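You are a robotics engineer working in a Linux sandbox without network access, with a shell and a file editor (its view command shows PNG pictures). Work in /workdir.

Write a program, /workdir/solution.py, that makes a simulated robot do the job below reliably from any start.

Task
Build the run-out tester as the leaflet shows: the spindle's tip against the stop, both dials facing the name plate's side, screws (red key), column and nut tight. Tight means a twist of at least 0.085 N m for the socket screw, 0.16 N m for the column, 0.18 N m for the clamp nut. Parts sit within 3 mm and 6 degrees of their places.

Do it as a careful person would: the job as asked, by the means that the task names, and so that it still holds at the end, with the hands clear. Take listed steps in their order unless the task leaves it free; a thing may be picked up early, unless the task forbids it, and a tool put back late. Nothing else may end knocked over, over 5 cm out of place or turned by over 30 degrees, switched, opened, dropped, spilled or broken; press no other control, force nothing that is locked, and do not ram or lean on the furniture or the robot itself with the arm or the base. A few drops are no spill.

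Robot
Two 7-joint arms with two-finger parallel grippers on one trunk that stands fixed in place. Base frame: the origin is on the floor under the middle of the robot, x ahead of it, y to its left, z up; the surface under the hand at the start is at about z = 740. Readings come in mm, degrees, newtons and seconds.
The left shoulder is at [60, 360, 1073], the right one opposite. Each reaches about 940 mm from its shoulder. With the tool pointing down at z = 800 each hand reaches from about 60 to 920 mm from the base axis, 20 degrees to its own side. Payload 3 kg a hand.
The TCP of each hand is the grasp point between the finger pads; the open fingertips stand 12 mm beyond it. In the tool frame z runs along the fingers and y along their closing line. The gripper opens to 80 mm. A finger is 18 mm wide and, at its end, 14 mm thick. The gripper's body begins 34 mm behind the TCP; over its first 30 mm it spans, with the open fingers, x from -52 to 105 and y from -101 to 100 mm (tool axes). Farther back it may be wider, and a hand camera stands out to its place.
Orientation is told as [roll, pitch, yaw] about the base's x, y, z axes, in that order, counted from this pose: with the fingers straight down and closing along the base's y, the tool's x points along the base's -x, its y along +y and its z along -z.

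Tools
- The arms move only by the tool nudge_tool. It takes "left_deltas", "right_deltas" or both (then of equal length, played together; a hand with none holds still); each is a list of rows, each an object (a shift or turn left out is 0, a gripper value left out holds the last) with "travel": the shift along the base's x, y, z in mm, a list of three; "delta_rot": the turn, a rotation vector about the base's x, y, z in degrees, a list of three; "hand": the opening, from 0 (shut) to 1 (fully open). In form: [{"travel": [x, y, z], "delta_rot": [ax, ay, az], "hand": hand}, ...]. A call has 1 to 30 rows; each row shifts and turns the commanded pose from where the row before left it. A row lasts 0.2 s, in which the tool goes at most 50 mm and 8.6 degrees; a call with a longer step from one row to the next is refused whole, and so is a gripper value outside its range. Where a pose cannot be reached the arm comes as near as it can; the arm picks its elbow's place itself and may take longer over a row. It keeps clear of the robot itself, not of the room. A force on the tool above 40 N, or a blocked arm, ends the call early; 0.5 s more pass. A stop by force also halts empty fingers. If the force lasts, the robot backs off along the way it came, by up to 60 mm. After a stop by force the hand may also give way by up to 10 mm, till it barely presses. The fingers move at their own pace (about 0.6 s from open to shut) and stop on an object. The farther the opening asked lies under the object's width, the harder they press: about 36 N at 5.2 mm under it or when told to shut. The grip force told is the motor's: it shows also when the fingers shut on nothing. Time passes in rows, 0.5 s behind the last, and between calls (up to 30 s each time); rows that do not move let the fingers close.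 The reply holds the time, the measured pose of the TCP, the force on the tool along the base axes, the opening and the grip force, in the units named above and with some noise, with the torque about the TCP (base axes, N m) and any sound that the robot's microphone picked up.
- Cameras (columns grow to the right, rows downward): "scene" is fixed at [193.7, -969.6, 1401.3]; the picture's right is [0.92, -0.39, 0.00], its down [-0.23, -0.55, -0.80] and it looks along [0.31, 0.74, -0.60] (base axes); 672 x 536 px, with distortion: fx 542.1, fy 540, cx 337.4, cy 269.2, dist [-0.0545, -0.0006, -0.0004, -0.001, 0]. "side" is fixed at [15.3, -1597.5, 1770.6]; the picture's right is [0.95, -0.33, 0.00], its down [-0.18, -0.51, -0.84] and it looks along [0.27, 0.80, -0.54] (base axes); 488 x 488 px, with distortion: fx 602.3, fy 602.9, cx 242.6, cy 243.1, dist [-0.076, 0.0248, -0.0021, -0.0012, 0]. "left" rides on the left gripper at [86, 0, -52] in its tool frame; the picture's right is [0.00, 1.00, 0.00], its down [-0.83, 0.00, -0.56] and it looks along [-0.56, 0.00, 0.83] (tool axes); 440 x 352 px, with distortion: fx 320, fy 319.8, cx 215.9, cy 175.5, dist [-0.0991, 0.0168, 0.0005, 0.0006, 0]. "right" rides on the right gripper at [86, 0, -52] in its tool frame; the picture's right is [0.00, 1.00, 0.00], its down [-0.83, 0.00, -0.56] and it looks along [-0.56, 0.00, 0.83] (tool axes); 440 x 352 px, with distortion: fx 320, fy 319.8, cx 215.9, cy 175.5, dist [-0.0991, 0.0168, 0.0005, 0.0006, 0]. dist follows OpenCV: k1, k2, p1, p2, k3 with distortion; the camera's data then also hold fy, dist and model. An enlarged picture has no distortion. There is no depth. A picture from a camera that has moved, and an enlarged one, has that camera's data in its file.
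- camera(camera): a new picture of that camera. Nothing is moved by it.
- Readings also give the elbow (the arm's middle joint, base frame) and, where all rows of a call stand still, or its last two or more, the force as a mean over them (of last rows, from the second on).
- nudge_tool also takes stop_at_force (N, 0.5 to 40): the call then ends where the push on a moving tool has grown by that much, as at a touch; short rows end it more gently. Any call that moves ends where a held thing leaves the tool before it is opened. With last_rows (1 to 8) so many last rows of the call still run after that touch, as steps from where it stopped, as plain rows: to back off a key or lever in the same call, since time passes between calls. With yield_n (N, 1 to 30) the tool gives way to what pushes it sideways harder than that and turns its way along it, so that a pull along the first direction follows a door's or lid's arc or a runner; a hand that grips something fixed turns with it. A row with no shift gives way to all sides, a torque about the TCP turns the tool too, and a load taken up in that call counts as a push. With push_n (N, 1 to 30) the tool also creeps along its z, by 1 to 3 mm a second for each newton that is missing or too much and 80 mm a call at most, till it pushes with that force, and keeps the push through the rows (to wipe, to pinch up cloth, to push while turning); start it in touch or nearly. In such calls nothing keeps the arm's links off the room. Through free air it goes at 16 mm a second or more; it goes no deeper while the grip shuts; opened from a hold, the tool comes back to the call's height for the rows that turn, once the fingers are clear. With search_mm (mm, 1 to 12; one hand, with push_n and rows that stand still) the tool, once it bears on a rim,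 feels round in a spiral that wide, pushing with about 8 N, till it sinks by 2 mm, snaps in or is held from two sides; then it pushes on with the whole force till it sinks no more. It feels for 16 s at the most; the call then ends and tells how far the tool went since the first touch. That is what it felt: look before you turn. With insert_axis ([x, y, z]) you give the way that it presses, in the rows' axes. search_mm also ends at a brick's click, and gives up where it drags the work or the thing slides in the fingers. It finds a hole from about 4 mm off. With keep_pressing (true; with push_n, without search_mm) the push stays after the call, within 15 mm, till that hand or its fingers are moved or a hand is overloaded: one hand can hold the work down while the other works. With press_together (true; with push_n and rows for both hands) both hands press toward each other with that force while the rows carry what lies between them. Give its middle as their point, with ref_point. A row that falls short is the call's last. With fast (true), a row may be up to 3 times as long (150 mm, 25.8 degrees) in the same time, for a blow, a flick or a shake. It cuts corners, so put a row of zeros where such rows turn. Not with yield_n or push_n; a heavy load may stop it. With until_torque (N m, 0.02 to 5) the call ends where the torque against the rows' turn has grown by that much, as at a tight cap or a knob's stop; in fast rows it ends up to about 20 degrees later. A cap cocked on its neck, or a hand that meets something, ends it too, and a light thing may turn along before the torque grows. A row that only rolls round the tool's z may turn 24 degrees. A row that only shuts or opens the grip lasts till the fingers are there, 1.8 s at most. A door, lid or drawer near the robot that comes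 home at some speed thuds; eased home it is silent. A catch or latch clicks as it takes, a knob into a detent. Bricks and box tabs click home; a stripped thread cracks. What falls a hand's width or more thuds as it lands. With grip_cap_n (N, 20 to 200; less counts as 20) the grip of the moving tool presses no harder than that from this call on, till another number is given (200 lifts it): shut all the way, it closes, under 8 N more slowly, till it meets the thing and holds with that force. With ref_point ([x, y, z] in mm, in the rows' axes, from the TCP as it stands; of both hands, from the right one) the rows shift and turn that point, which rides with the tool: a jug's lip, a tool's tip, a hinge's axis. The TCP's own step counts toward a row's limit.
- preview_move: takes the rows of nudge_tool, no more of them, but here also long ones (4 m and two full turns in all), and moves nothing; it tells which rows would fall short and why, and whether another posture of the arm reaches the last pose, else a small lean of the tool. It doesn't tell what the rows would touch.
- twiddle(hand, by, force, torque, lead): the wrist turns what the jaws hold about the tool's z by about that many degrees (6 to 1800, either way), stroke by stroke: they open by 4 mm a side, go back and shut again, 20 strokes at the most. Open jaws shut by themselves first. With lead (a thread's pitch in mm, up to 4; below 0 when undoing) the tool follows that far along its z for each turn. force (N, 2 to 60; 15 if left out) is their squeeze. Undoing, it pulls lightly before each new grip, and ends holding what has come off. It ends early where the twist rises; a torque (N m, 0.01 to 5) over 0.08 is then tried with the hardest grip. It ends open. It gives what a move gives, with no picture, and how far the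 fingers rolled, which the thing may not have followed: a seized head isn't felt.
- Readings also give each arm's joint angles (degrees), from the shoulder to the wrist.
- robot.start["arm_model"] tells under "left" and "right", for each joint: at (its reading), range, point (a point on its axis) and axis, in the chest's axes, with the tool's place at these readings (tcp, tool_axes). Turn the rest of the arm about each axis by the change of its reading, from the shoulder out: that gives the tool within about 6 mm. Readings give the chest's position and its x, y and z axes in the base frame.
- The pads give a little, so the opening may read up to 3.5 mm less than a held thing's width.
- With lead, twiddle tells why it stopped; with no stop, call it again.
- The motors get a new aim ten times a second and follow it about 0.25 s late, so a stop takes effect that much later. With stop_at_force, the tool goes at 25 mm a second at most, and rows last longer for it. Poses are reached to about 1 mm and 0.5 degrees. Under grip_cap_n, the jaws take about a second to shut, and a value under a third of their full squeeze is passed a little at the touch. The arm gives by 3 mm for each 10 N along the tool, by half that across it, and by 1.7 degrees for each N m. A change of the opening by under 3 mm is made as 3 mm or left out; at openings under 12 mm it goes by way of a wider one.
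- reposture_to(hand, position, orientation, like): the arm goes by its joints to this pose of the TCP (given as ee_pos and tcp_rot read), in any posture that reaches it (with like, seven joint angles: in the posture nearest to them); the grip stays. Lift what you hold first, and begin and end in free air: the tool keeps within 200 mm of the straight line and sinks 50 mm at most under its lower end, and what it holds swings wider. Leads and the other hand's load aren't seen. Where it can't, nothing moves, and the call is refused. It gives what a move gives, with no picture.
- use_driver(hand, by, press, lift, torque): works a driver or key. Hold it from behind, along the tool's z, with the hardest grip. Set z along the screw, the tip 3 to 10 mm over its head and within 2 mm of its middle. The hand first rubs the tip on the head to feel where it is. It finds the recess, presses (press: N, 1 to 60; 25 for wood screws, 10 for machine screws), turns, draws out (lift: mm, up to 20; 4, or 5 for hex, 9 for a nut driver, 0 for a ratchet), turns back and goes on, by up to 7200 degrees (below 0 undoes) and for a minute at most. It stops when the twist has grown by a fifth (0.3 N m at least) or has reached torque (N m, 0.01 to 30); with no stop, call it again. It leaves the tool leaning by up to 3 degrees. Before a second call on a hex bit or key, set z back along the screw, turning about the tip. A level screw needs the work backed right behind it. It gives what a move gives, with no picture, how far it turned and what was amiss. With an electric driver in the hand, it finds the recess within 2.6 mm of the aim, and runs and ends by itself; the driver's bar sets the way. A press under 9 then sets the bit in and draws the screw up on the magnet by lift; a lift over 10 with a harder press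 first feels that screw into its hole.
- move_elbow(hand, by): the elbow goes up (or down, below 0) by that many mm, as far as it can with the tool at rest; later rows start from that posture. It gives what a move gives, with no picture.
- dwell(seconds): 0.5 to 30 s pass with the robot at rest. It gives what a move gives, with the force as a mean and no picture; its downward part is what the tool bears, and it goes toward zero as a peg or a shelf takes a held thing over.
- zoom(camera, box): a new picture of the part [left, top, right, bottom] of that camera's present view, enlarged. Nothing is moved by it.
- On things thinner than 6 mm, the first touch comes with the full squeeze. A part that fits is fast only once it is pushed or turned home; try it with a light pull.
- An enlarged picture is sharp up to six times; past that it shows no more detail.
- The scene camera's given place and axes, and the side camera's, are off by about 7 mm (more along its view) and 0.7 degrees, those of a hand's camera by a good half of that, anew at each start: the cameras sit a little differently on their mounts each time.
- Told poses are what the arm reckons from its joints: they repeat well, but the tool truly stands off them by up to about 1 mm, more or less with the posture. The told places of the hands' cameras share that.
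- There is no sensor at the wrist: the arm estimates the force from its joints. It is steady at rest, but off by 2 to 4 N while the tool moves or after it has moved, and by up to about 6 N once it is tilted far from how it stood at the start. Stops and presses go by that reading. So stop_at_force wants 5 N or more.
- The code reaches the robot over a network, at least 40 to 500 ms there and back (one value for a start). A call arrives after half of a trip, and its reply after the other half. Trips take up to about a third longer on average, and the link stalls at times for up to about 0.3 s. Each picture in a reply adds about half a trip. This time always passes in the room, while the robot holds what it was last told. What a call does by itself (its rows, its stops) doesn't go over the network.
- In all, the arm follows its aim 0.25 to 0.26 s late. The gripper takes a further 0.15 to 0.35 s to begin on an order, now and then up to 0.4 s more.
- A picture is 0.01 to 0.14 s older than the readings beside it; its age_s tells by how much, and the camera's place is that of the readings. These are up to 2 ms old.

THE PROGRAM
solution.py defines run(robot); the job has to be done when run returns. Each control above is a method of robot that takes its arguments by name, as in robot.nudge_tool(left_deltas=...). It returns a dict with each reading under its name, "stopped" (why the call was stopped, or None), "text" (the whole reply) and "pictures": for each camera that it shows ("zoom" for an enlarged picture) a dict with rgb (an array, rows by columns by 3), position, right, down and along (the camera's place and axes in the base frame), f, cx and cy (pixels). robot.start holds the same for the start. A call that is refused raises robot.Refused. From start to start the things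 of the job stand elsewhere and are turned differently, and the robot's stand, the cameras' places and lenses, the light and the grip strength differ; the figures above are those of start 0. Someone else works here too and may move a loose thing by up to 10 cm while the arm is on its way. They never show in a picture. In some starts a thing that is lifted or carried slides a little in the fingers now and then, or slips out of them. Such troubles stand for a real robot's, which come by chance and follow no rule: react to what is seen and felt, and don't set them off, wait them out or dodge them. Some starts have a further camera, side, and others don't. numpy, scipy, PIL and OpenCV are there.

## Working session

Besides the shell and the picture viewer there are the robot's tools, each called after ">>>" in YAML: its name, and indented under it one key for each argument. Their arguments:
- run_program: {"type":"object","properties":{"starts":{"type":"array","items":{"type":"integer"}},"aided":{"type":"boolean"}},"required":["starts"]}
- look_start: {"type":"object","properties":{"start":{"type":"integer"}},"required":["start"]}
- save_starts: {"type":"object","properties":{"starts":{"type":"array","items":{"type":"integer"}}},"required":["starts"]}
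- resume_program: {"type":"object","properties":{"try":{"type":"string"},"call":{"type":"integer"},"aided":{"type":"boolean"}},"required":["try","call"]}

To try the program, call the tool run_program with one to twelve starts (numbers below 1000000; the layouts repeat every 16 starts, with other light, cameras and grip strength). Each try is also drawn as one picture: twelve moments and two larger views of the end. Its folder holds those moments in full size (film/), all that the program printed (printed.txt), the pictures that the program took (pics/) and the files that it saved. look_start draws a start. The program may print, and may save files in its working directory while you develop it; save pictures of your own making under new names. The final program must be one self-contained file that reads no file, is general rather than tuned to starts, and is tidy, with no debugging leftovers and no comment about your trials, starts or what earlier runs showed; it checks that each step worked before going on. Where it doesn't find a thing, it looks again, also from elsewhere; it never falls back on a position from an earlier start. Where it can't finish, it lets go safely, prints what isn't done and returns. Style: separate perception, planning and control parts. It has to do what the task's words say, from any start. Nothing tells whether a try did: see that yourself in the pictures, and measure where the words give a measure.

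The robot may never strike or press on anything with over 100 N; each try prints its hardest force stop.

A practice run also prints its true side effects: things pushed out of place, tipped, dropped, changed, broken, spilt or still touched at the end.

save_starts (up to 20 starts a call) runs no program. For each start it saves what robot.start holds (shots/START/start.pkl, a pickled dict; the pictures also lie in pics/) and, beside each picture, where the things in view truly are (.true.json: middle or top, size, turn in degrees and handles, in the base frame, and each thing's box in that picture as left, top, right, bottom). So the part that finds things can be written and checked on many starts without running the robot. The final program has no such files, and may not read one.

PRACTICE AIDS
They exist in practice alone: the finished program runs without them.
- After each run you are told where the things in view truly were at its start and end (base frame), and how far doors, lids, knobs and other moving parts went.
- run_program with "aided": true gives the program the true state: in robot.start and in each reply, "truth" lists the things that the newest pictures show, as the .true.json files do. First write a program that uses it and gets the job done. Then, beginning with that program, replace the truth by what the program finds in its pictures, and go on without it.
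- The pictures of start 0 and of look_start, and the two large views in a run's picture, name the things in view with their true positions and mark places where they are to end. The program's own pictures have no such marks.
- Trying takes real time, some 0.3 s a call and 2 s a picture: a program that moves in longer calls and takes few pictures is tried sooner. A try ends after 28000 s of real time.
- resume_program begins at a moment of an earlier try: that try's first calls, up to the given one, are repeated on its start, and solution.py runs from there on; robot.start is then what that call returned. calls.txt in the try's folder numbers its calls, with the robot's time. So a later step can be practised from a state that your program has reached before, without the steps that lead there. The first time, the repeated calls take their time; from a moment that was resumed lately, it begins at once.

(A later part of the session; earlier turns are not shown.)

```bash
cd /workdir && cat src/70_control.py src/75_motion.py src/85_handling.py
```

```text
# ======================================================================================
# Control: the two arms
# ======================================================================================

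SIDES = ("left", "right")


class Arm:
    """One arm: its last readings, the pose that it was last told, and the part that it holds."""

    def __init__(self, side, start):
        self.side, self.sign = side, 1 if side == "left" else -1
        chest = pose(start["chest position"], np.array(start["chest axes"], float).T)
        self.chain = Chain(start["arm_model"][side], chest)
        self.load = self.hold = self.pinch = None
        self.read(start)
        self.aim = self.T
        self.camera = Camera(apply(inverse(self.T), start["pictures"][side]["position"]))

    def read(self, reply):
        get = lambda name: np.array(reply[f"{self.side}_{name}"], float)
        self.T = pose(get("ee_pos"), Rotation.from_euler("xyz", get("tcp_rot"), degrees=True).as_matrix() @ DOWN)
        self.joints, self.force, self.torque = get("joint angles"), get("contact_force"), get("wrist_torque")
        self.width = float(get("grip_width"))
        if self.load:
            self.load.T = self.T @ self.hold

    def holds(self, part, T=None):
        """Notes which part the hand holds, if any, and where that is now."""
        self.load = part
        if part:
            part.T, self.hold = T, inverse(self.T) @ T

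    @property
    def grasp(self):
        return Grasp(inverse(self.hold), self.pinch, 0, True)

    @property
    def hand(self):
        return Thing(hand_kind(round(self.width)), self.T)


def rows_of(poses):
    """The rows that lead through poses. The robot takes shifts in tenths of a millimetre."""
    travels = np.diff([(T[:3, 3] - poses[0][:3, 3]).round(1) for T in poses], axis=0).round(1)
    return [{"travel": travel.tolist(), "delta_rot": rotvec(b[:3, :3] @ a[:3, :3].T).round(4).tolist()}
            for travel, a, b in zip(travels, poses, poses[1:])]


class Rig:
    """The robot's controls, with the arms' state kept up to date."""

    def __init__(self, robot):
        self.robot = robot
        self.arms = [Arm(side, robot.start) for side in SIDES]

    def other(self, arm):
        return self.arms[arm is self.arms[0]]

    def call(self, tool, **arguments):
        try:
            reply = getattr(self.robot, tool)(**arguments)
        except self.robot.Refused as refusal:
            raise Failure(f"{tool} was refused: {refusal}") from refusal
        if "left_ee_pos" in reply:
            for arm in self.arms:
                arm.read(reply)
        return reply

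    def work(self, tool, arm, **arguments):
        """Calls a control that moves an arm by itself."""
        reply = self.call(tool, hand=arm.side, **arguments)
        arm.aim = arm.T
        return reply

    def swing(self, arm, T, posture):
        """Turns the joints evenly to a pose, and to the posture there that is nearest to the one given."""
        angles = Rotation.from_matrix(T[:3, :3] @ DOWN).as_euler("xyz", degrees=True)
        reply = self.work("reposture_to", arm, position=T[:3, 3].tolist(), orientation=angles.tolist(), like=posture.tolist())
        if reply["stopped"] or gap(arm.T, T)[0] > 6:
            raise Failure(f"the {arm.side} arm did not arrive ({reply['stopped']})")
        arm.aim = T

    def play(self, arm, path, opening=None, **options):
        """Sends poses as rows, 30 a call; returns the last reply, which may tell of a stop."""
        for first in range(0, len(path), 30):
            poses = [arm.aim] + path[first:first + 30]
            rows = rows_of(poses)
            if opening is not None:
                rows[0]["hand"] = float(np.clip(opening / FULL_OPENING, 0, 1))
            arm.aim = poses[-1]
            reply = self.call("nudge_tool", **{arm.side + "_deltas": rows}, **options)
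            astray = opening is None and (np.array(gap(arm.aim, arm.T)) > (2.5, 1.2)).any() and np.linalg.norm(arm.force) < 6
            if "on the row's line" in reply["text"]:
                arm.aim = min((T for a, b in zip(poses, poses[1:]) for T in [a] + glide(a, b, step=0.2, turn_step=0.5)),
                              key=lambda T: sum(gap(T, arm.T)))
            elif reply["stopped"] or astray or "push_n" in options:
                arm.aim = arm.T
            if reply["stopped"]:
                break
        return reply

    def grip(self, arm, opening):
        return self.play(arm, [arm.aim], opening)

    def allows(self, arm, path):
        """Whether the robot itself finds a path in reach."""
        poses = [arm.aim] + path[::-1][::len(path) // 30 + 1][::-1]
        return "every row is in reach" in self.call("preview_move", **{arm.side + "_deltas": rows_of(poses)})["text"]
# ======================================================================================
# Control: moves through the room
# ======================================================================================

BERTH = 14.0        # the room that a travelling hand keeps round itself
CRUISE_Z = 812.0    # it stays above this height, and so above any lying part that has not been seen
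LEVELS = (0, 830, 865, 900, 935, 970, 1020, 1070)      # the heights at which it may swing across


def swing_stops(poses):
    """The numbers of the poses that a swing is sent to: the robot takes it in one go only if it is fairly straight."""
    points = np.array(poses)[:, :3, 3]
    stray = np.linalg.norm(points - np.linspace(points[0], points[-1], len(points)), axis=1).max()
    sink = points[[0, -1], 2].min() - points[:, 2].min()
    return [-1] if stray < 170 and sink < 35 else [len(poses) // 2, -1]


class Mover:
    """Takes the hands from pose to pose without touching anything."""

    def __init__(self, rig, world):
        self.rig, self.world = rig, world

    def room(self, arm, *but):
        """The room that everything but its own load leaves an arm."""
        other = self.rig.other(arm)
        things = [thing for thing in self.world.things(arm.load, *but) if thing.kind.colour != SOFT]
        return Room(things + self.world.unseen() + [other.hand], other.chain.links(other.joints))

    @staticmethod
    def clearance(room, arm, T):
        free = room.around(hand_shape(arm.width), T, BERTH)
        return min(free, room.around(arm.load.shape, T @ arm.hold, BERTH)) if arm.load else free

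    def routes(self, arm, room, goal, like):
        """Clear routes, the lowest first: the pose to rise to, and the postures and poses of the swing from there."""
        chain = arm.chain
        ends = [(T, min(self.clearance(room, arm, T) - 1, 3.0)) for T in (arm.aim, goal)]
        corners = np.vstack([hand_shape(arm.width).corners] + ([apply(arm.hold, arm.load.shape.corners)] if arm.load else []))

        def clear(T):
            away = [np.linalg.norm(T[:2, 3] - end[:2, 3]) + gap(T, end)[1] for end, _ in ends]
            needed = min([BERTH] + [free + 0.25 * distance for distance, (_, free) in zip(away, ends)])
            return (min(away) < 40 or apply(T, corners)[:, 2].min() > CRUISE_Z) and self.clearance(room, arm, T) >= needed

        def way_up(T, q, free, level):
            """The pose and the posture at a level over an end. A load is lifted away from the bench's edge."""
            ways = [Z + 0.7 * X] if arm.load and T is arm.aim and self.world.near_edge(T[:3, 3]) else []
            outward = unit((T[:3, 3] - chain.shoulder) * (1, 1, 0))
            for way in ways + [Z, Z + 0.6 * outward] + [Z - 1.5 * T[:3, 2]] * int(T[2, 2] < 0.2):
                path = glide(T, shifted(T, way * max(level - T[2, 3], 0) / way[2]), 16)
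                top = chain.trace(q, [T] + path[::-3][::-1])
                if top is not None and all(self.clearance(room, arm, P) >= free for P in path):
                    return path[-1], top
            return None

        for level in LEVELS:
            if level and level < min(arm.aim[2, 3], goal[2, 3]) + 10:
                continue
            tops = [way_up(T, q, free, level) for (T, free), q in zip(ends, (arm.joints, like))]
            if all(tops):
                (start, first), (end, last) = tops
                postures = np.linspace(first, last, 2 + int(np.max(np.abs(last - first) / (1.5, 1.5, 2, 2, 5, 5, 7))))
                poses = chain.forward(postures)[0]
                if all(map(clear, poses)) and all(room.around_links(chain.links(q)) > 0 for q in postures[::-4]):
                    yield start, postures, [*poses[:-1], end]

    def travel(self, arm, goal, like=None, then=None):
        """Goes to a pose, in a posture much like the one given; makes sure that the pose then is in reach from there."""
        room = self.room(arm)
        like = room.posture(arm.chain, goal) if like is None else like
        if like is None:
            raise Failure("a pose is out of reach")
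        route = next(self.routes(arm, room, goal, like), None)
        if route is None:
            raise Failure("no clear way was found")
        start, postures, poses = route
        self.go_straight(arm, start)
        for stop in swing_stops(poses):
            self.rig.swing(arm, poses[stop], postures[stop])
        self.go_straight(arm, goal)
        if then is not None and not self.rig.allows(arm, glide(arm.aim, then)):
            raise Failure("the last stretch is out of reach")

    def go_straight(self, arm, goal):
        if max(gap(arm.aim, goal)) > 0.5 and not (self.slide(arm, goal, 40.0) and gap(arm.T, goal)[0] < 6):
            raise Failure(f"the {arm.side} arm did not arrive")

    def slide(self, arm, goal, step=15.0, force=None):
        """Goes straight to a pose, step mm a row, or till it meets that force; tells whether it got there."""
        options = {"stop_at_force": force} if force else {}
        return not self.rig.play(arm, glide(arm.aim, goal, step=step), **options)["stopped"]

    def settle(self, arm, goal):
        """Comes down to a pose, and on the way makes up for what the arm stands off its aim."""
        for rise in (3, 0):
            lag = arm.aim @ inverse(arm.T)
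            self.slide(arm, shifted(lag @ goal, rise * Z), 6.0)

    def rise(self, arm):
        """Lifts the hand straight up till it and its load are clear of everything."""
        room = self.room(arm)
        heights = [z for z in range(20, 160, 10) if self.clearance(room, arm, shifted(arm.aim, z * Z)) > 10]
        return self.slide(arm, shifted(arm.aim, (heights[0] if heights else 60) * Z), 12.0)

    def get_clear(self, arm):
        """Lifts a hand out from among the things, if it is there."""
        if self.clearance(self.room(arm), arm, arm.T) < 4:
            arm.aim = arm.T
            self.rise(arm)

    def park(self, arm):
        """Takes an arm up and out of the other's way."""
        posture = np.array([-20, -45, 0, 130, 0, 95, np.clip(arm.joints[6], -135, 45)])
        if np.abs(arm.joints - posture)[:6].max() > 15:
            self.travel(arm, arm.chain.forward(posture[None])[0][0], posture)
# ======================================================================================
# Control: taking parts, passing them from hand to hand, and laying them down
# ======================================================================================

FROM_THE_OPEN = 9.0     # about what a plan costs at most for a part that lies in the open


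class Handler:
    def __init__(self, rig, world, mover, eyes):
        self.rig, self.world, self.mover, self.eyes = rig, world, mover, eyes
        self.planner = Planner(world, rig.arms)

    def fetch(self, part, goals, entry, coaxial=False):
        """Gets a part into a hand that can put it at one of the goals, and returns that hand's arm."""
        for arm in self.rig.arms:
            if arm.load is part:
                if (arm.grasp.coaxial or not coaxial) and self.planner.put(arm, goals, entry):
                    return arm
                plan = self.planner.pass_on(arm, goals, entry, coaxial)
                if plan:
                    return self.hand_over(part, plan)
            if arm.load:
                self.put_down(arm)
        plan = self.uncover(part, goals, entry, coaxial)
        self.pick(part, plan.take)
        return self.hand_over(part, plan) if plan.give else plan.take.arm

    def uncover(self, part, goals, entry, coaxial):
        """Finds a part and moves what is in the way, or the part itself, till there is a good plan for it."""
        moved = []
        while len(moved) < 5:
            self.eyes.locate(part)
            others = [other for other in self.world.loose() if other.T is not None and other not in moved + [part]
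                      and other.kind is not KEY]
            on_top = lying_on(part, others)
            if on_top:
                moved.append(on_top[0])
                self.eyes.locate(on_top[0])
                self.lay_aside(on_top[0])
                continue
            plan = self.planner.plan(part, goals, entry, coaxial)
            if plan and (plan.cost < FROM_THE_OPEN + 2 or part in moved):
                return plan
            limit = plan.cost - FROM_THE_OPEN if plan else np.inf
            neighbours = [] if plan else [other for other in sorted(others, key=part.distance_to) if part.distance_to(other) < 40]
            nuisance = next((each for each in [part] + neighbours if moved.count(each) < 2 and self.lay_aside(each, limit)), None)
            if nuisance:
                moved.append(nuisance)
            elif plan:
                return plan
            else:
                break
        raise Failure(f"no grasp of the {part.kind.name} was found")

    def lay_aside(self, part, limit=np.inf):
        """Moves a part into the open; tells whether there was a way to that costs less than limit."""
        plan = self.planner.aside(part)
        if plan is None or plan.cost > limit:
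            return False
        self.pick(part, plan.take)
        self.lay_down(plan.put)
        return True

    def pick(self, part, contact):
        arm = contact.arm
        self.mover.park(self.rig.other(arm))
        self.rig.grip(arm, contact.opening)
        self.mover.travel(arm, backed(contact.T, STAND_OFF), contact.posture, contact.T)
        before = part.T
        self.eyes.sight(arm, part)
        self.world.set_down(part)
        self.close_in(part, contact, shifted(contact.T, (part.T @ inverse(before) @ contact.T - contact.T)[:3, 3]))
        self.mover.rise(arm)
        self.check_hold(arm)
        if not contact.grasp.rough:
            self.eyes.in_hand(arm)

    def close_in(self, part, contact, T):
        """Goes straight in to the tool pose T and shuts the jaws on the part."""
        arm, width = contact.arm, contact.grasp.width
        self.mover.slide(arm, backed(T, 22))
        self.mover.slide(arm, shifted(T, (arm.aim[:3, 3] - arm.T[:3, 3]) * (1, 1, 0)), 4.0, 10.0)
        if gap(arm.T, T)[0] < 3:
            self.rig.grip(arm, 0)
            if (2 if contact.grasp.rough else width - 3.8) < arm.width < width + 2.5:
                missed = apply(inverse(arm.T), T[:3, 3]) * (1, 0, 1)
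                arm.pinch = arm.width if contact.grasp.rough else width
                return arm.holds(part, arm.T @ pose(missed) @ inverse(contact.grasp.T))
            self.rig.grip(arm, contact.opening)
        self.planner.shunned.append((arm, contact.T))
        self.mover.slide(arm, backed(arm.aim, STAND_OFF))
        raise Failure(f"the {part.kind.name} was missed")

    def check_hold(self, arm):
        """Raises Failure, and notes where to look for the part, if the hand has lost it."""
        part = arm.load
        if arm.width < max(min(arm.pinch - 4.5, 0.5 * arm.pinch), 1.5):
            arm.holds(None)
            part.T = shifted(part.T, (BOARD_Z + 8 - part.centre[2]) * Z)
            raise Failure(f"the {part.kind.name} has slipped out")

    def hand_over(self, part, plan):
        giver, taker = plan.give.arm, plan.receive.arm
        self.mover.park(taker)
        self.rig.grip(taker, plan.receive.opening)
        self.mover.travel(giver, plan.give.T, plan.give.posture)
        self.check_hold(giver)
        self.eyes.in_hand(giver)
        target = lambda: part.T @ inverse(plan.give.part_pose) @ plan.receive.T
        if self.mover.room(taker, part).around(hand_shape(plan.receive.opening), target(), 2) < 0.5:
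            raise Failure(f"the {part.kind.name} has slid in the fingers")
        self.mover.travel(taker, backed(target(), STAND_OFF), plan.receive.posture, target())
        self.check_hold(giver)
        self.eyes.sight(taker, part)
        giver.holds(part, part.T)
        self.close_in(part, plan.receive, target())
        self.let_go(giver, plan.give.opening)
        self.mover.park(giver)
        self.check_hold(taker)
        self.eyes.in_hand(taker)
        return taker

    def let_go(self, arm, opening):
        self.rig.grip(arm, opening)
        arm.holds(None)
        self.mover.slide(arm, backed(arm.aim, 15), 5.0)
        self.mover.slide(arm, backed(arm.aim, STAND_OFF - 15))

    def lay_down(self, contact, depth=0.5):
        """Comes down to a contact, and at most by depth beyond it, till the part or a finger touches; lets go there."""
        arm = contact.arm
        self.mover.travel(arm, shifted(contact.T, 30 * Z), contact.posture, contact.T)
        self.mover.slide(arm, shifted(contact.T, 12 * Z))
        self.mover.slide(arm, shifted(contact.T, -depth * Z), 2.0, 6.0)
        self.let_go(arm, contact.opening)

    def put_down(self, arm):
        """Lays what a hand holds in the open: if need be with the fingers straight down, however the part then lies."""
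        part, R = arm.load, arm.load.T[:3, :3]
        upright = aligning(arm.T[:3, 2], -Z) @ R
        self.mover.park(self.rig.other(arm))
        for level, lift in ((at_rest(part.shape, R), 0), (at_rest(part.shape, upright), 0), (upright, 13)):
            contact = self.planner.put(arm, [shifted(T, lift * Z) for T in resting_places(self.world, part, level)])
            if contact:
                return self.lay_down(contact, lift + 0.5)
        raise Failure(f"no place was found for the {part.kind.name}")
```

```bash
cd /workdir && cat src/88_fitting.py src/89_tightening.py
```

```text
# ======================================================================================
# Control: putting parts in
# ======================================================================================

class Fitter:
    def __init__(self, rig, world, mover, eyes, handler):
        self.rig, self.world, self.mover, self.eyes, self.handler = rig, world, mover, eyes, handler

    def bring(self, part, fixture, goals, entry, mates=(), coaxial=False):
        """Brings a part over one of some poses in a fixture's frame; returns the contact that puts it there."""
        places = lambda: [fixture.T @ T for T in goals]
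        for _ in range(4):
            arm = self.handler.fetch(part, places(), entry, coaxial)
            contact = self.handler.planner.put(arm, places(), entry)
            if contact is None:
                continue
            self.mover.park(self.rig.other(arm))
            self.mover.travel(arm, shifted(contact.T, (entry + HOVER) * Z), contact.posture, contact.T)
            self.handler.check_hold(arm)
            goal = inverse(fixture.T) @ contact.part_pose
            G = self.eyes.line_up(arm, fixture, goal, mates)
            aimed = shifted(contact.T, (G - fixture.T @ goal)[:3, 3])
            if (np.array(gap(G @ inverse(arm.hold), aimed)) < (4, 3)).all():
                return replace(contact, grasp=arm.grasp, part_pose=G)
        raise Failure(f"the {part.kind.name} could not be brought to its place")

    def put_in(self, part, seat):
        """Brings a part to its seat and lets it down; returns the contact by which it is still held."""
        mates = [other for other in self.world.built if other.kind in seat.mates]
        contact = self.bring(part, self.world.base, seat.poses(), seat.entry, mates, seat.by_hand)
        if part.kind is VEE:
            self.tip_in(contact)
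        self.lower(contact, seat.entry)
        return contact

    def lower(self, contact, entry):
        """Lets a part down to its place, feeling for the way in where it bears on a rim."""
        arm, part = contact.arm, contact.arm.load
        left = lambda: arm.T[2, 3] - contact.T[2, 3]
        if left() > entry + 3:
            self.mover.settle(arm, shifted(contact.T, (entry + 3) * Z))
            self.mover.slide(arm, shifted(arm.aim, -(left() + 1) * Z), 2.0, 8.0)
        for _ in range(3):
            self.handler.check_hold(arm)
            before = left()
            if before < 1.2:
                break
            self.rig.play(arm, [arm.aim] * 3, push_n=12, search_mm=4, insert_axis=[0, 0, -1])
            if left() > before - 1:
                break
        if not -2.5 < left() < min(entry / 2, 3) or np.linalg.norm((part.T - contact.part_pose)[:2, 3]) > 3.5:
            self.mover.slide(arm, shifted(arm.aim, (entry + HOVER - left()) * Z), 4.0)
            raise Failure(f"the {part.kind.name} did not go in")

    def tip_in(self, contact):
        """Sets a vee block into its pocket, which has no lead-in: one corner first, and that into the pocket's corner."""
        arm = contact.arm
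        side = max((-1, 1), key=lambda sign: -(contact.part_pose[:3, 0] * sign) @ contact.T[:3, 2])
        corner = np.array([7.0 * side, 15, 0])

        def tool(tilt, inward):
            lean = turn(X, -tilt) @ turn(Y, side * tilt)
            lifted = pose(corner + (-side * inward, -inward, POCKET_DEPTH), lean) @ pose(-corner)
            return contact.part_pose @ lifted @ contact.grasp.T

        stages = [tool(5, 1.5), tool(5, -1.8), tool(4, -0.6), tool(0, 0), tool(0, 0)]
        self.mover.slide(arm, shifted(stages[0], 7 * Z))
        self.mover.settle(arm, shifted(stages[0], 2 * Z))
        self.mover.slide(arm, shifted(arm.aim, -7 * Z), 1.5, 6.0)
        path = [pose(arm.aim[:3, 3] + (T - stages[0])[:3, 3], T[:3, :3] @ stages[0][:3, :3].T @ arm.aim[:3, :3])
                for A, B in zip(stages, stages[1:]) for T in glide(A, B, 0.6, 1.0)]
        self.rig.play(arm, path, push_n=9, insert_axis=[0, 0, -1])

    def release(self, contact, fixture, rests=lambda T: [T]):
        """Lets go of a part at its place on a fixture and makes sure that it stays there."""
        arm, part = contact.arm, contact.arm.load
        self.handler.let_go(arm, contact.opening)
        if not self.eyes.finds_at(part, fixture, rests(inverse(fixture.T) @ contact.part_pose), arm):
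            raise Failure(f"the {part.kind.name} does not sit in its place")

    def stow(self, key):
        """Puts the key back into its block."""
        (kind, T), = HOLDERS[KEY]
        board = next(board for board in self.world.boards if board.kind is kind)
        contact = self.bring(key, board, [T], KEY_BLOCK_HEIGHT)
        self.lower(contact, KEY_BLOCK_HEIGHT)
        self.release(contact, board)

    @contextlib.contextmanager
    def fingers_at(self, push):
        """Brings the shut fingers to where a push on the tester begins, and takes them back afterwards.

        Gives the push as it is after a look at the base by that hand."""
        arm, base, before = push.arm, self.world.base, self.world.base.T
        self.handler.planner.shunned.append((arm, push.T))
        self.mover.park(self.rig.other(arm))
        self.rig.grip(arm, 0)
        self.mover.travel(arm, backed(push.start, STAND_OFF), push.posture, push.start)
        self.eyes.refit(base, [self.eyes.view(arm)])
        push = replace(push, T=base.T @ inverse(before) @ push.T)
        try:
            self.mover.slide(arm, backed(push.start, 18))
            if not self.mover.slide(arm, push.start, 3.0, 8.0):
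                raise Failure("the fingers met something on their way in")
            yield push
            self.mover.slide(arm, push.start, 2.0)
        finally:
            self.mover.slide(arm, shifted(arm.aim, -2 * unit(push.run_up)), 2.0)
            self.mover.slide(arm, backed(arm.aim, STAND_OFF))

    def push_home(self, seat):
        """Pushes the spindle along the vees with the shut fingers till its tip meets the stop."""
        planned = self.handler.planner.spindle_push(seat)
        if planned is None:
            raise Failure("the spindle's end is out of reach")
        with self.fingers_at(planned) as push:
            arm, way = push.arm, unit(push.run_up)
            short = lambda: (push.T - arm.T)[:3, 3] @ way
            for _ in range(3):
                if short() > 0.3:
                    self.mover.slide(arm, shifted(arm.aim, (short() + 1.5) * way), 0.5, 6.0)
            arrived = short() < 0.8
        seat.part.T = self.world.base.T @ seat.T
        if not arrived:
            raise Failure("the spindle did not slide to the stop")
# ======================================================================================
# Control: tightening
# ======================================================================================

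SEATED = 2.2        # how far a threaded part may seem to stand above its seat and yet be down


class Tightener:
    def __init__(self, rig, world, mover, eyes, fitter):
        self.rig, self.world, self.mover, self.eyes, self.fitter = rig, world, mover, eyes, fitter
        self.handler, self.planner = fitter.handler, fitter.handler.planner

    def drive(self, seat, key):
        """Runs a socket screw down with the key and tightens it."""
        screw, base = seat.part, self.world.base
        for _ in range(8):
            if any(arm.load is key and not arm.grasp.coaxial for arm in self.rig.arms):
                self.fitter.stow(key)
            head = apply(inverse(base.T) @ screw.T, screw.shape.corners[:, 2].max() * Z)
            goals = [pose(head, turn(Z, yaw)) for yaw in range(0, 360, 30)]
            contact = self.fitter.bring(key, base, goals, 0, coaxial=True)
            arm = contact.arm
            self.mover.settle(arm, shifted(contact.T, 5 * Z))
            reply = self.rig.work("use_driver", arm, by=3600, press=10, lift=5, torque=3 * seat.thread.twist)
            self.mover.slide(arm, backed(arm.aim, 16), 4.0)
            self.handler.check_hold(arm)
            if self.eyes.height_over(arm, seat) < SEATED and "twist" in (reply["stopped"] or ""):
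                return
        raise Failure("a socket screw did not get tight")

    def start_thread(self, contact):
        """Turns a part that has just been set on its thread for as far as there is room, so that the thread takes."""
        arm, room = contact.arm, self.mover.room(contact.arm)
        about = arm.load.T[:3, 3]
        path = arc(arm.aim, about, -90, 6)
        path = list(itertools.takewhile(lambda T: room.around(hand_shape(contact.opening), T, 3) > 2, path))
        while path and arm.chain.trace(arm.joints, path) is None:
            path = path[:-2]
        if path:
            self.rig.play(arm, path, until_torque=0.25)

    def tighten(self, seat, gauge_seat):
        """Tightens the column or the nut by hand. The nut would drag the gauge arm round, so the other hand bars that."""
        plan = seat.kind is NUT and self.planner.steadied_strokes(seat.part, seat.thread, gauge_seat)
        plan = plan or self.planner.strokes(seat.part, seat.thread)
        if plan is None:
            raise Failure(f"there is no room to turn the {seat.kind.name}")
        if plan.helper is None:
            self.mover.park(self.rig.other(plan.arm))
            return self.turn_down(seat, plan)
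        with self.fitter.fingers_at(plan.helper) as push:
            self.mover.slide(push.arm, shifted(push.T, (push.arm.aim - push.arm.T)[:3, 3]), 1.0, 6.0)
            self.turn_down(seat, plan)

    def turn_down(self, seat, plan):
        """Screws a part down between the fingers, stroke by stroke, till it is tight."""
        part, thread, arm, start, span = seat.part, seat.thread, plan.arm, plan.start, plan.span
        self.rig.grip(arm, thread.opening)
        self.mover.travel(arm, backed(start, STAND_OFF), plan.posture, start)
        left = self.eyes.height_over(arm, seat)
        start = pose(apply(part.T, thread.grip_height * Z), start[:3, :3])
        self.mover.slide(arm, backed(start, 8), 4.0, 10.0)
        self.mover.settle(arm, start)
        lowest = shifted(arm.aim, -left * Z)
        tight, spare = False, 900
        try:
            while not tight and spare > 0:
                turned, stopped = self.stroke(arm, shifted(lowest, left * Z), span, thread, 10, thread.twist)
                spare -= (span if stopped else turned) if left < SEATED or stopped else 0
                left = max(0.0, left - thread.pitch * turned / 360)
                if stopped:
                    for _ in range(2):
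                        self.stroke(arm, shifted(lowest, left * Z), span, thread, thread.pace, 1.6 * thread.twist)
                    tight = self.stroke(arm, shifted(lowest, left * Z), 40, thread, 3, 1.1 * thread.twist)[1]
        finally:
            self.handler.let_go(arm, thread.opening)
        if self.eyes.height_over(arm, seat) > SEATED or not tight:
            raise Failure(f"the {part.kind.name} did not get tight")

    def stroke(self, arm, start, span, thread, pace, twist):
        """Takes a new grip at a pose and turns clockwise, pace degrees a row, till the twist has grown by so much.

        The hand comes to the pose the same way round, so that the joints' friction does not count as twist.
        Returns how far it turned, and whether the twist stopped it."""
        before = arc(start, start[:3, 3], 4, 4)[-1]
        if self.rig.play(arm, glide(arm.aim, before, turn_step=20) + [start])["stopped"]:
            raise Failure("the hand met something while it took a new grip")
        self.rig.grip(arm, 0)
        if abs(arm.width - thread.width + 1) > 3:
            raise Failure("the fingers did not get their grip")
        reply = self.rig.play(arm, arc(arm.aim, arm.aim[:3, 3], -span, pace), until_torque=twist)
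        turned = gap(start, arm.T)[1]
        self.rig.grip(arm, thread.opening)
        return turned, bool(reply["stopped"])
```

```bash
cd /workdir && cat src/90_task.py src/25_leaflet.py
```

```text
# ======================================================================================
# The job
# ======================================================================================

ATTEMPTS = 6        # at each step
SETBACKS = 30       # in all


class Job:
    """Works through the leaflet. What comes next follows from what is done, so a step that comes undone is repeated."""

    def __init__(self, robot):
        self.rig, self.world = Rig(robot), World()
        self.mover = Mover(self.rig, self.world)
        self.eyes = Eyes(self.rig, self.world, self.mover)
        self.handler = Handler(self.rig, self.world, self.mover, self.eyes)
        self.fitter = Fitter(self.rig, self.world, self.mover, self.eyes, self.handler)
        self.tightener = Tightener(self.rig, self.world, self.mover, self.eyes, self.fitter)
        self.steps = leaflet_steps()
        self.seats = [seat for seats in self.steps for seat in seats]
        self.surveyed = self.key_out = self.inspected = False
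        self.tried = Counter()

    @property
    def key(self):
        return self.world.loose(KEY)[0]

    def seat_of(self, kind):
        return next(seat for seat in self.seats if seat.kind is kind)

    def open_steps(self):
        """What is still to do, in order: (words, action, the seat that it is about, if any)."""
        if not self.surveyed:
            yield "find the base and the parts", self.survey, ()
        for seats in self.steps:
            for seat in seats:
                if seat.part is None:
                    yield f"put in the {seat.kind.name}", self.put, (seat,)
            for seat in seats:
                if not seat.finished and (seat.thread or seat.kind is SPINDLE):
                    words = f"tighten the {seat.kind.name}" if seat.thread else "push the spindle against the stop"
                    yield words, self.finish, (seat,)
            if seats[0].kind is SCREW and self.key_out:
                yield "put the key back", self.stow_key, ()
        if not self.inspected:
            yield "check the finished tester", self.inspect, ()

    def run(self):
        failures = Counter()
        for words, action, seats in iter(lambda: next(self.open_steps(), None), None):
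            try:
                action(*seats)
            except Failure as failure:
                print(f"Could not {words}: {failure}.")
                failures[action, seats] += 1
                if failures[action, seats] >= ATTEMPTS or sum(failures.values()) >= SETBACKS:
                    break
                self.recover(seats, thorough=failures[action, seats] % 2 == 0)
        self.withdraw()
        undone = [words for words, _, _ in self.open_steps()]
        print("Not done: " + "; ".join(undone) + "." if undone else "The run-out tester is built.")

    # ---- the steps

    def survey(self):
        self.eyes.survey()
        self.surveyed = True

    def put(self, seat):
        base, held = self.world.base, [arm.load for arm in self.rig.arms]

        def within(part, limits):
            return part.T is not None and part not in held and \
                any((np.array(unlike(part.kind, part.T, base.T @ T)) < limits).all() for T in seat.rests(seat.loose))

        part = min(self.world.loose(seat.kind),
                   key=lambda each: (not within(each, (20, 180)), each not in held, self.tried[each], each.T is None))
        self.tried[part] += 1
        if within(part, (20, 180)):
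            self.eyes.locate(part)
        if not within(part, (2, 4)):
            contact = self.fitter.put_in(part, seat)
            if seat.by_hand:
                self.tightener.start_thread(contact)
            self.fitter.release(contact, base, seat.rests)
        self.note(seat, part)

    def finish(self, seat):
        if seat.kind is SPINDLE:
            self.fitter.push_home(seat)
        elif seat.by_hand:
            self.tightener.tighten(seat, self.seat_of(ARM))
        else:
            self.key_out = True
            self.tightener.drive(seat, self.key)
        seat.finished = True
        for clamped in self.seats:
            if seat.kind is NUT and clamped.sag is not None:
                clamped.part.T = self.world.base.T @ clamped.T

    def stow_key(self):
        self.fitter.stow(self.key)
        self.key_out = False

    def inspect(self):
        self.audit(self.seats)
        spindle = self.seat_of(SPINDLE)
        if spindle.part and self.eyes.slid_by(spindle.part) > 1.5:
            spindle.finished = False
        self.inspected = len(list(self.open_steps())) == 1
        if not self.inspected:
            raise Failure("a part has left its place")

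    def note(self, seat, part):
        """Notes which part, if any, is in a seat."""
        seat.part, seat.finished = part, False
        self.world.built = [seat.part for seat in self.seats if seat.part]

    # ---- when something has gone wrong

    def audit(self, seats):
        """Looks whether those parts that are neither screwed tight nor shut in are still in their seats."""
        base = self.world.base
        for seat in seats:
            shut_in = any(other.kind is CAPTOR.get(seat.kind) for other in self.world.built)
            if seat.part and not shut_in and not (seat.thread and seat.finished) and \
                    not self.eyes.finds_at(seat.part, base, seat.rests(inverse(base.T) @ seat.part.T)):
                self.note(seat, None)

    def recover(self, seats, thorough):
        """Gets the hands clear and the picture of the bench right again, above all at some seats."""
        for arm in self.rig.arms:
            with contextlib.suppress(Failure):
                if arm.load:
                    self.handler.check_hold(arm)
            with contextlib.suppress(Failure):
                self.mover.get_clear(arm)
        self.eyes.find_strays()
        for arm in self.rig.arms:
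            if arm.load and thorough:
                self.empty(arm)
        with contextlib.suppress(Failure):
            self.audit(self.seats if thorough else seats)

    def empty(self, arm):
        """Frees a hand: the key goes back into its block if it can, all else is laid down."""
        with contextlib.suppress(Failure):
            if arm.load.kind is KEY:
                self.fitter.stow(arm.load)
        with contextlib.suppress(Failure):
            if arm.load:
                self.handler.put_down(arm)

    def withdraw(self):
        """Lays down what the hands still hold, and takes them up and away."""
        for arm in self.rig.arms:
            with contextlib.suppress(Failure):
                self.mover.get_clear(arm)
            if arm.load:
                self.empty(arm)
        for arm in self.rig.arms:
            with contextlib.suppress(Failure):
                self.mover.park(arm)


def run(robot):
    Job(robot).run()
# ======================================================================================
# Models: what the leaflet shows
# ======================================================================================

@dataclass
class Thread:
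    """A part's thread: how far it is screwed in, its pitch, and the twist (N m) at which it is tight.

    One that is turned by hand is gripped at grip_height, where it is width across, and tightened at pace degrees a row."""
    length: float
    pitch: float
    twist: float
    grip_height: float = None
    width: float = None
    pace: float = None

    @property
    def opening(self):
        return self.width + 8


@dataclass(eq=False)
class Seat:
    """Where a part goes, in the base's frame.

    entry: how far it is let down after it could first touch; mates: the kinds of parts that guide it;
    sag: how it leans under the gauge arm's weight till the nut is tight;
    finished: whether it has been tightened, or pushed home, where it needs that."""
    kind: Kind
    T: np.ndarray
    entry: float
    mates: tuple = ()
    thread: Thread = None
    sag: np.ndarray = None
    part: Thing = None
    finished: bool = False

    @property
    def by_hand(self):
        return bool(self.thread and self.thread.width)

    @property
    def loose(self):
        """The part's pose before it is screwed in or pushed home."""
        return shifted(self.T, self.thread.length * Z if self.thread else 2.0 * X if self.kind is SPINDLE else 0)

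    def poses(self):
        """The poses in which the part may be put in. The column's leave room for a first stroke beside the rod."""
        if self.kind is COLUMN:
            return [self.loose @ spin(Z, yaw) for yaw in (105, 120, 135, 285, 300, 315)]
        return same_poses(self.kind, self.loose)

    def rests(self, T):
        """The poses in which the part may stand once it has been let go of at T."""
        if self.thread:
            return [T] + [shifted(self.T, height * Z) for height in np.linspace(self.thread.length, 0, 4)]
        return [T] if self.sag is None else [self.T @ self.sag, self.T]


# The kind of part that shuts another in.
CAPTOR = {VEE: SCREW, ROD: ARM, SPINDLE: DIAL, COLUMN: SLEEVE, SLEEVE: ARM, ARM: WASHER, WASHER: NUT}


def leaflet_steps():
    """The seats of each of the leaflet's steps, in its order."""
    on_column = lambda z: pose((*COLUMN_XY, z))
    return [
        [Seat(VEE, pose((x, VEE_Y, -POCKET_DEPTH)), POCKET_DEPTH) for x in POCKET_XS],
        [Seat(SCREW, pose((x, SCREW_Y, -11.6)), 9.4, (), Thread(6.0, 1.0, 0.085)) for x in POCKET_XS],
        [Seat(ROD, pose((*ROD_XY, -14)), 14), Seat(STOP, pose((*STOP_XY, -14)), 14)],
        [Seat(SPINDLE, pose((STOP_XY[0] + 6, VEE_Y, 27.66), frame(X, Z)), 6)],
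        [Seat(COLUMN, on_column(0), 6.2, (), Thread(6.3, 1.5, 0.16, 67.5, 18, 20))],
        [Seat(SLEEVE, on_column(12), 82, (COLUMN,))],
        [Seat(ARM, on_column(62), 32, (COLUMN, ROD), sag=pose(1.75 * Z, turn(X, 7.2)))],
        [Seat(WASHER, on_column(74), 20, (COLUMN,), sag=pose((0, 0.8, 3.1), turn(X, 5.2)))],
        [Seat(NUT, on_column(82), 4.7, (COLUMN,), Thread(7.3, 1.25, 0.18, 18, 32.4, 4))],
        [Seat(DIAL, pose((x, VEE_Y, 100)), 42, (ARM,)) for x in (-29, 17)],
    ]
```

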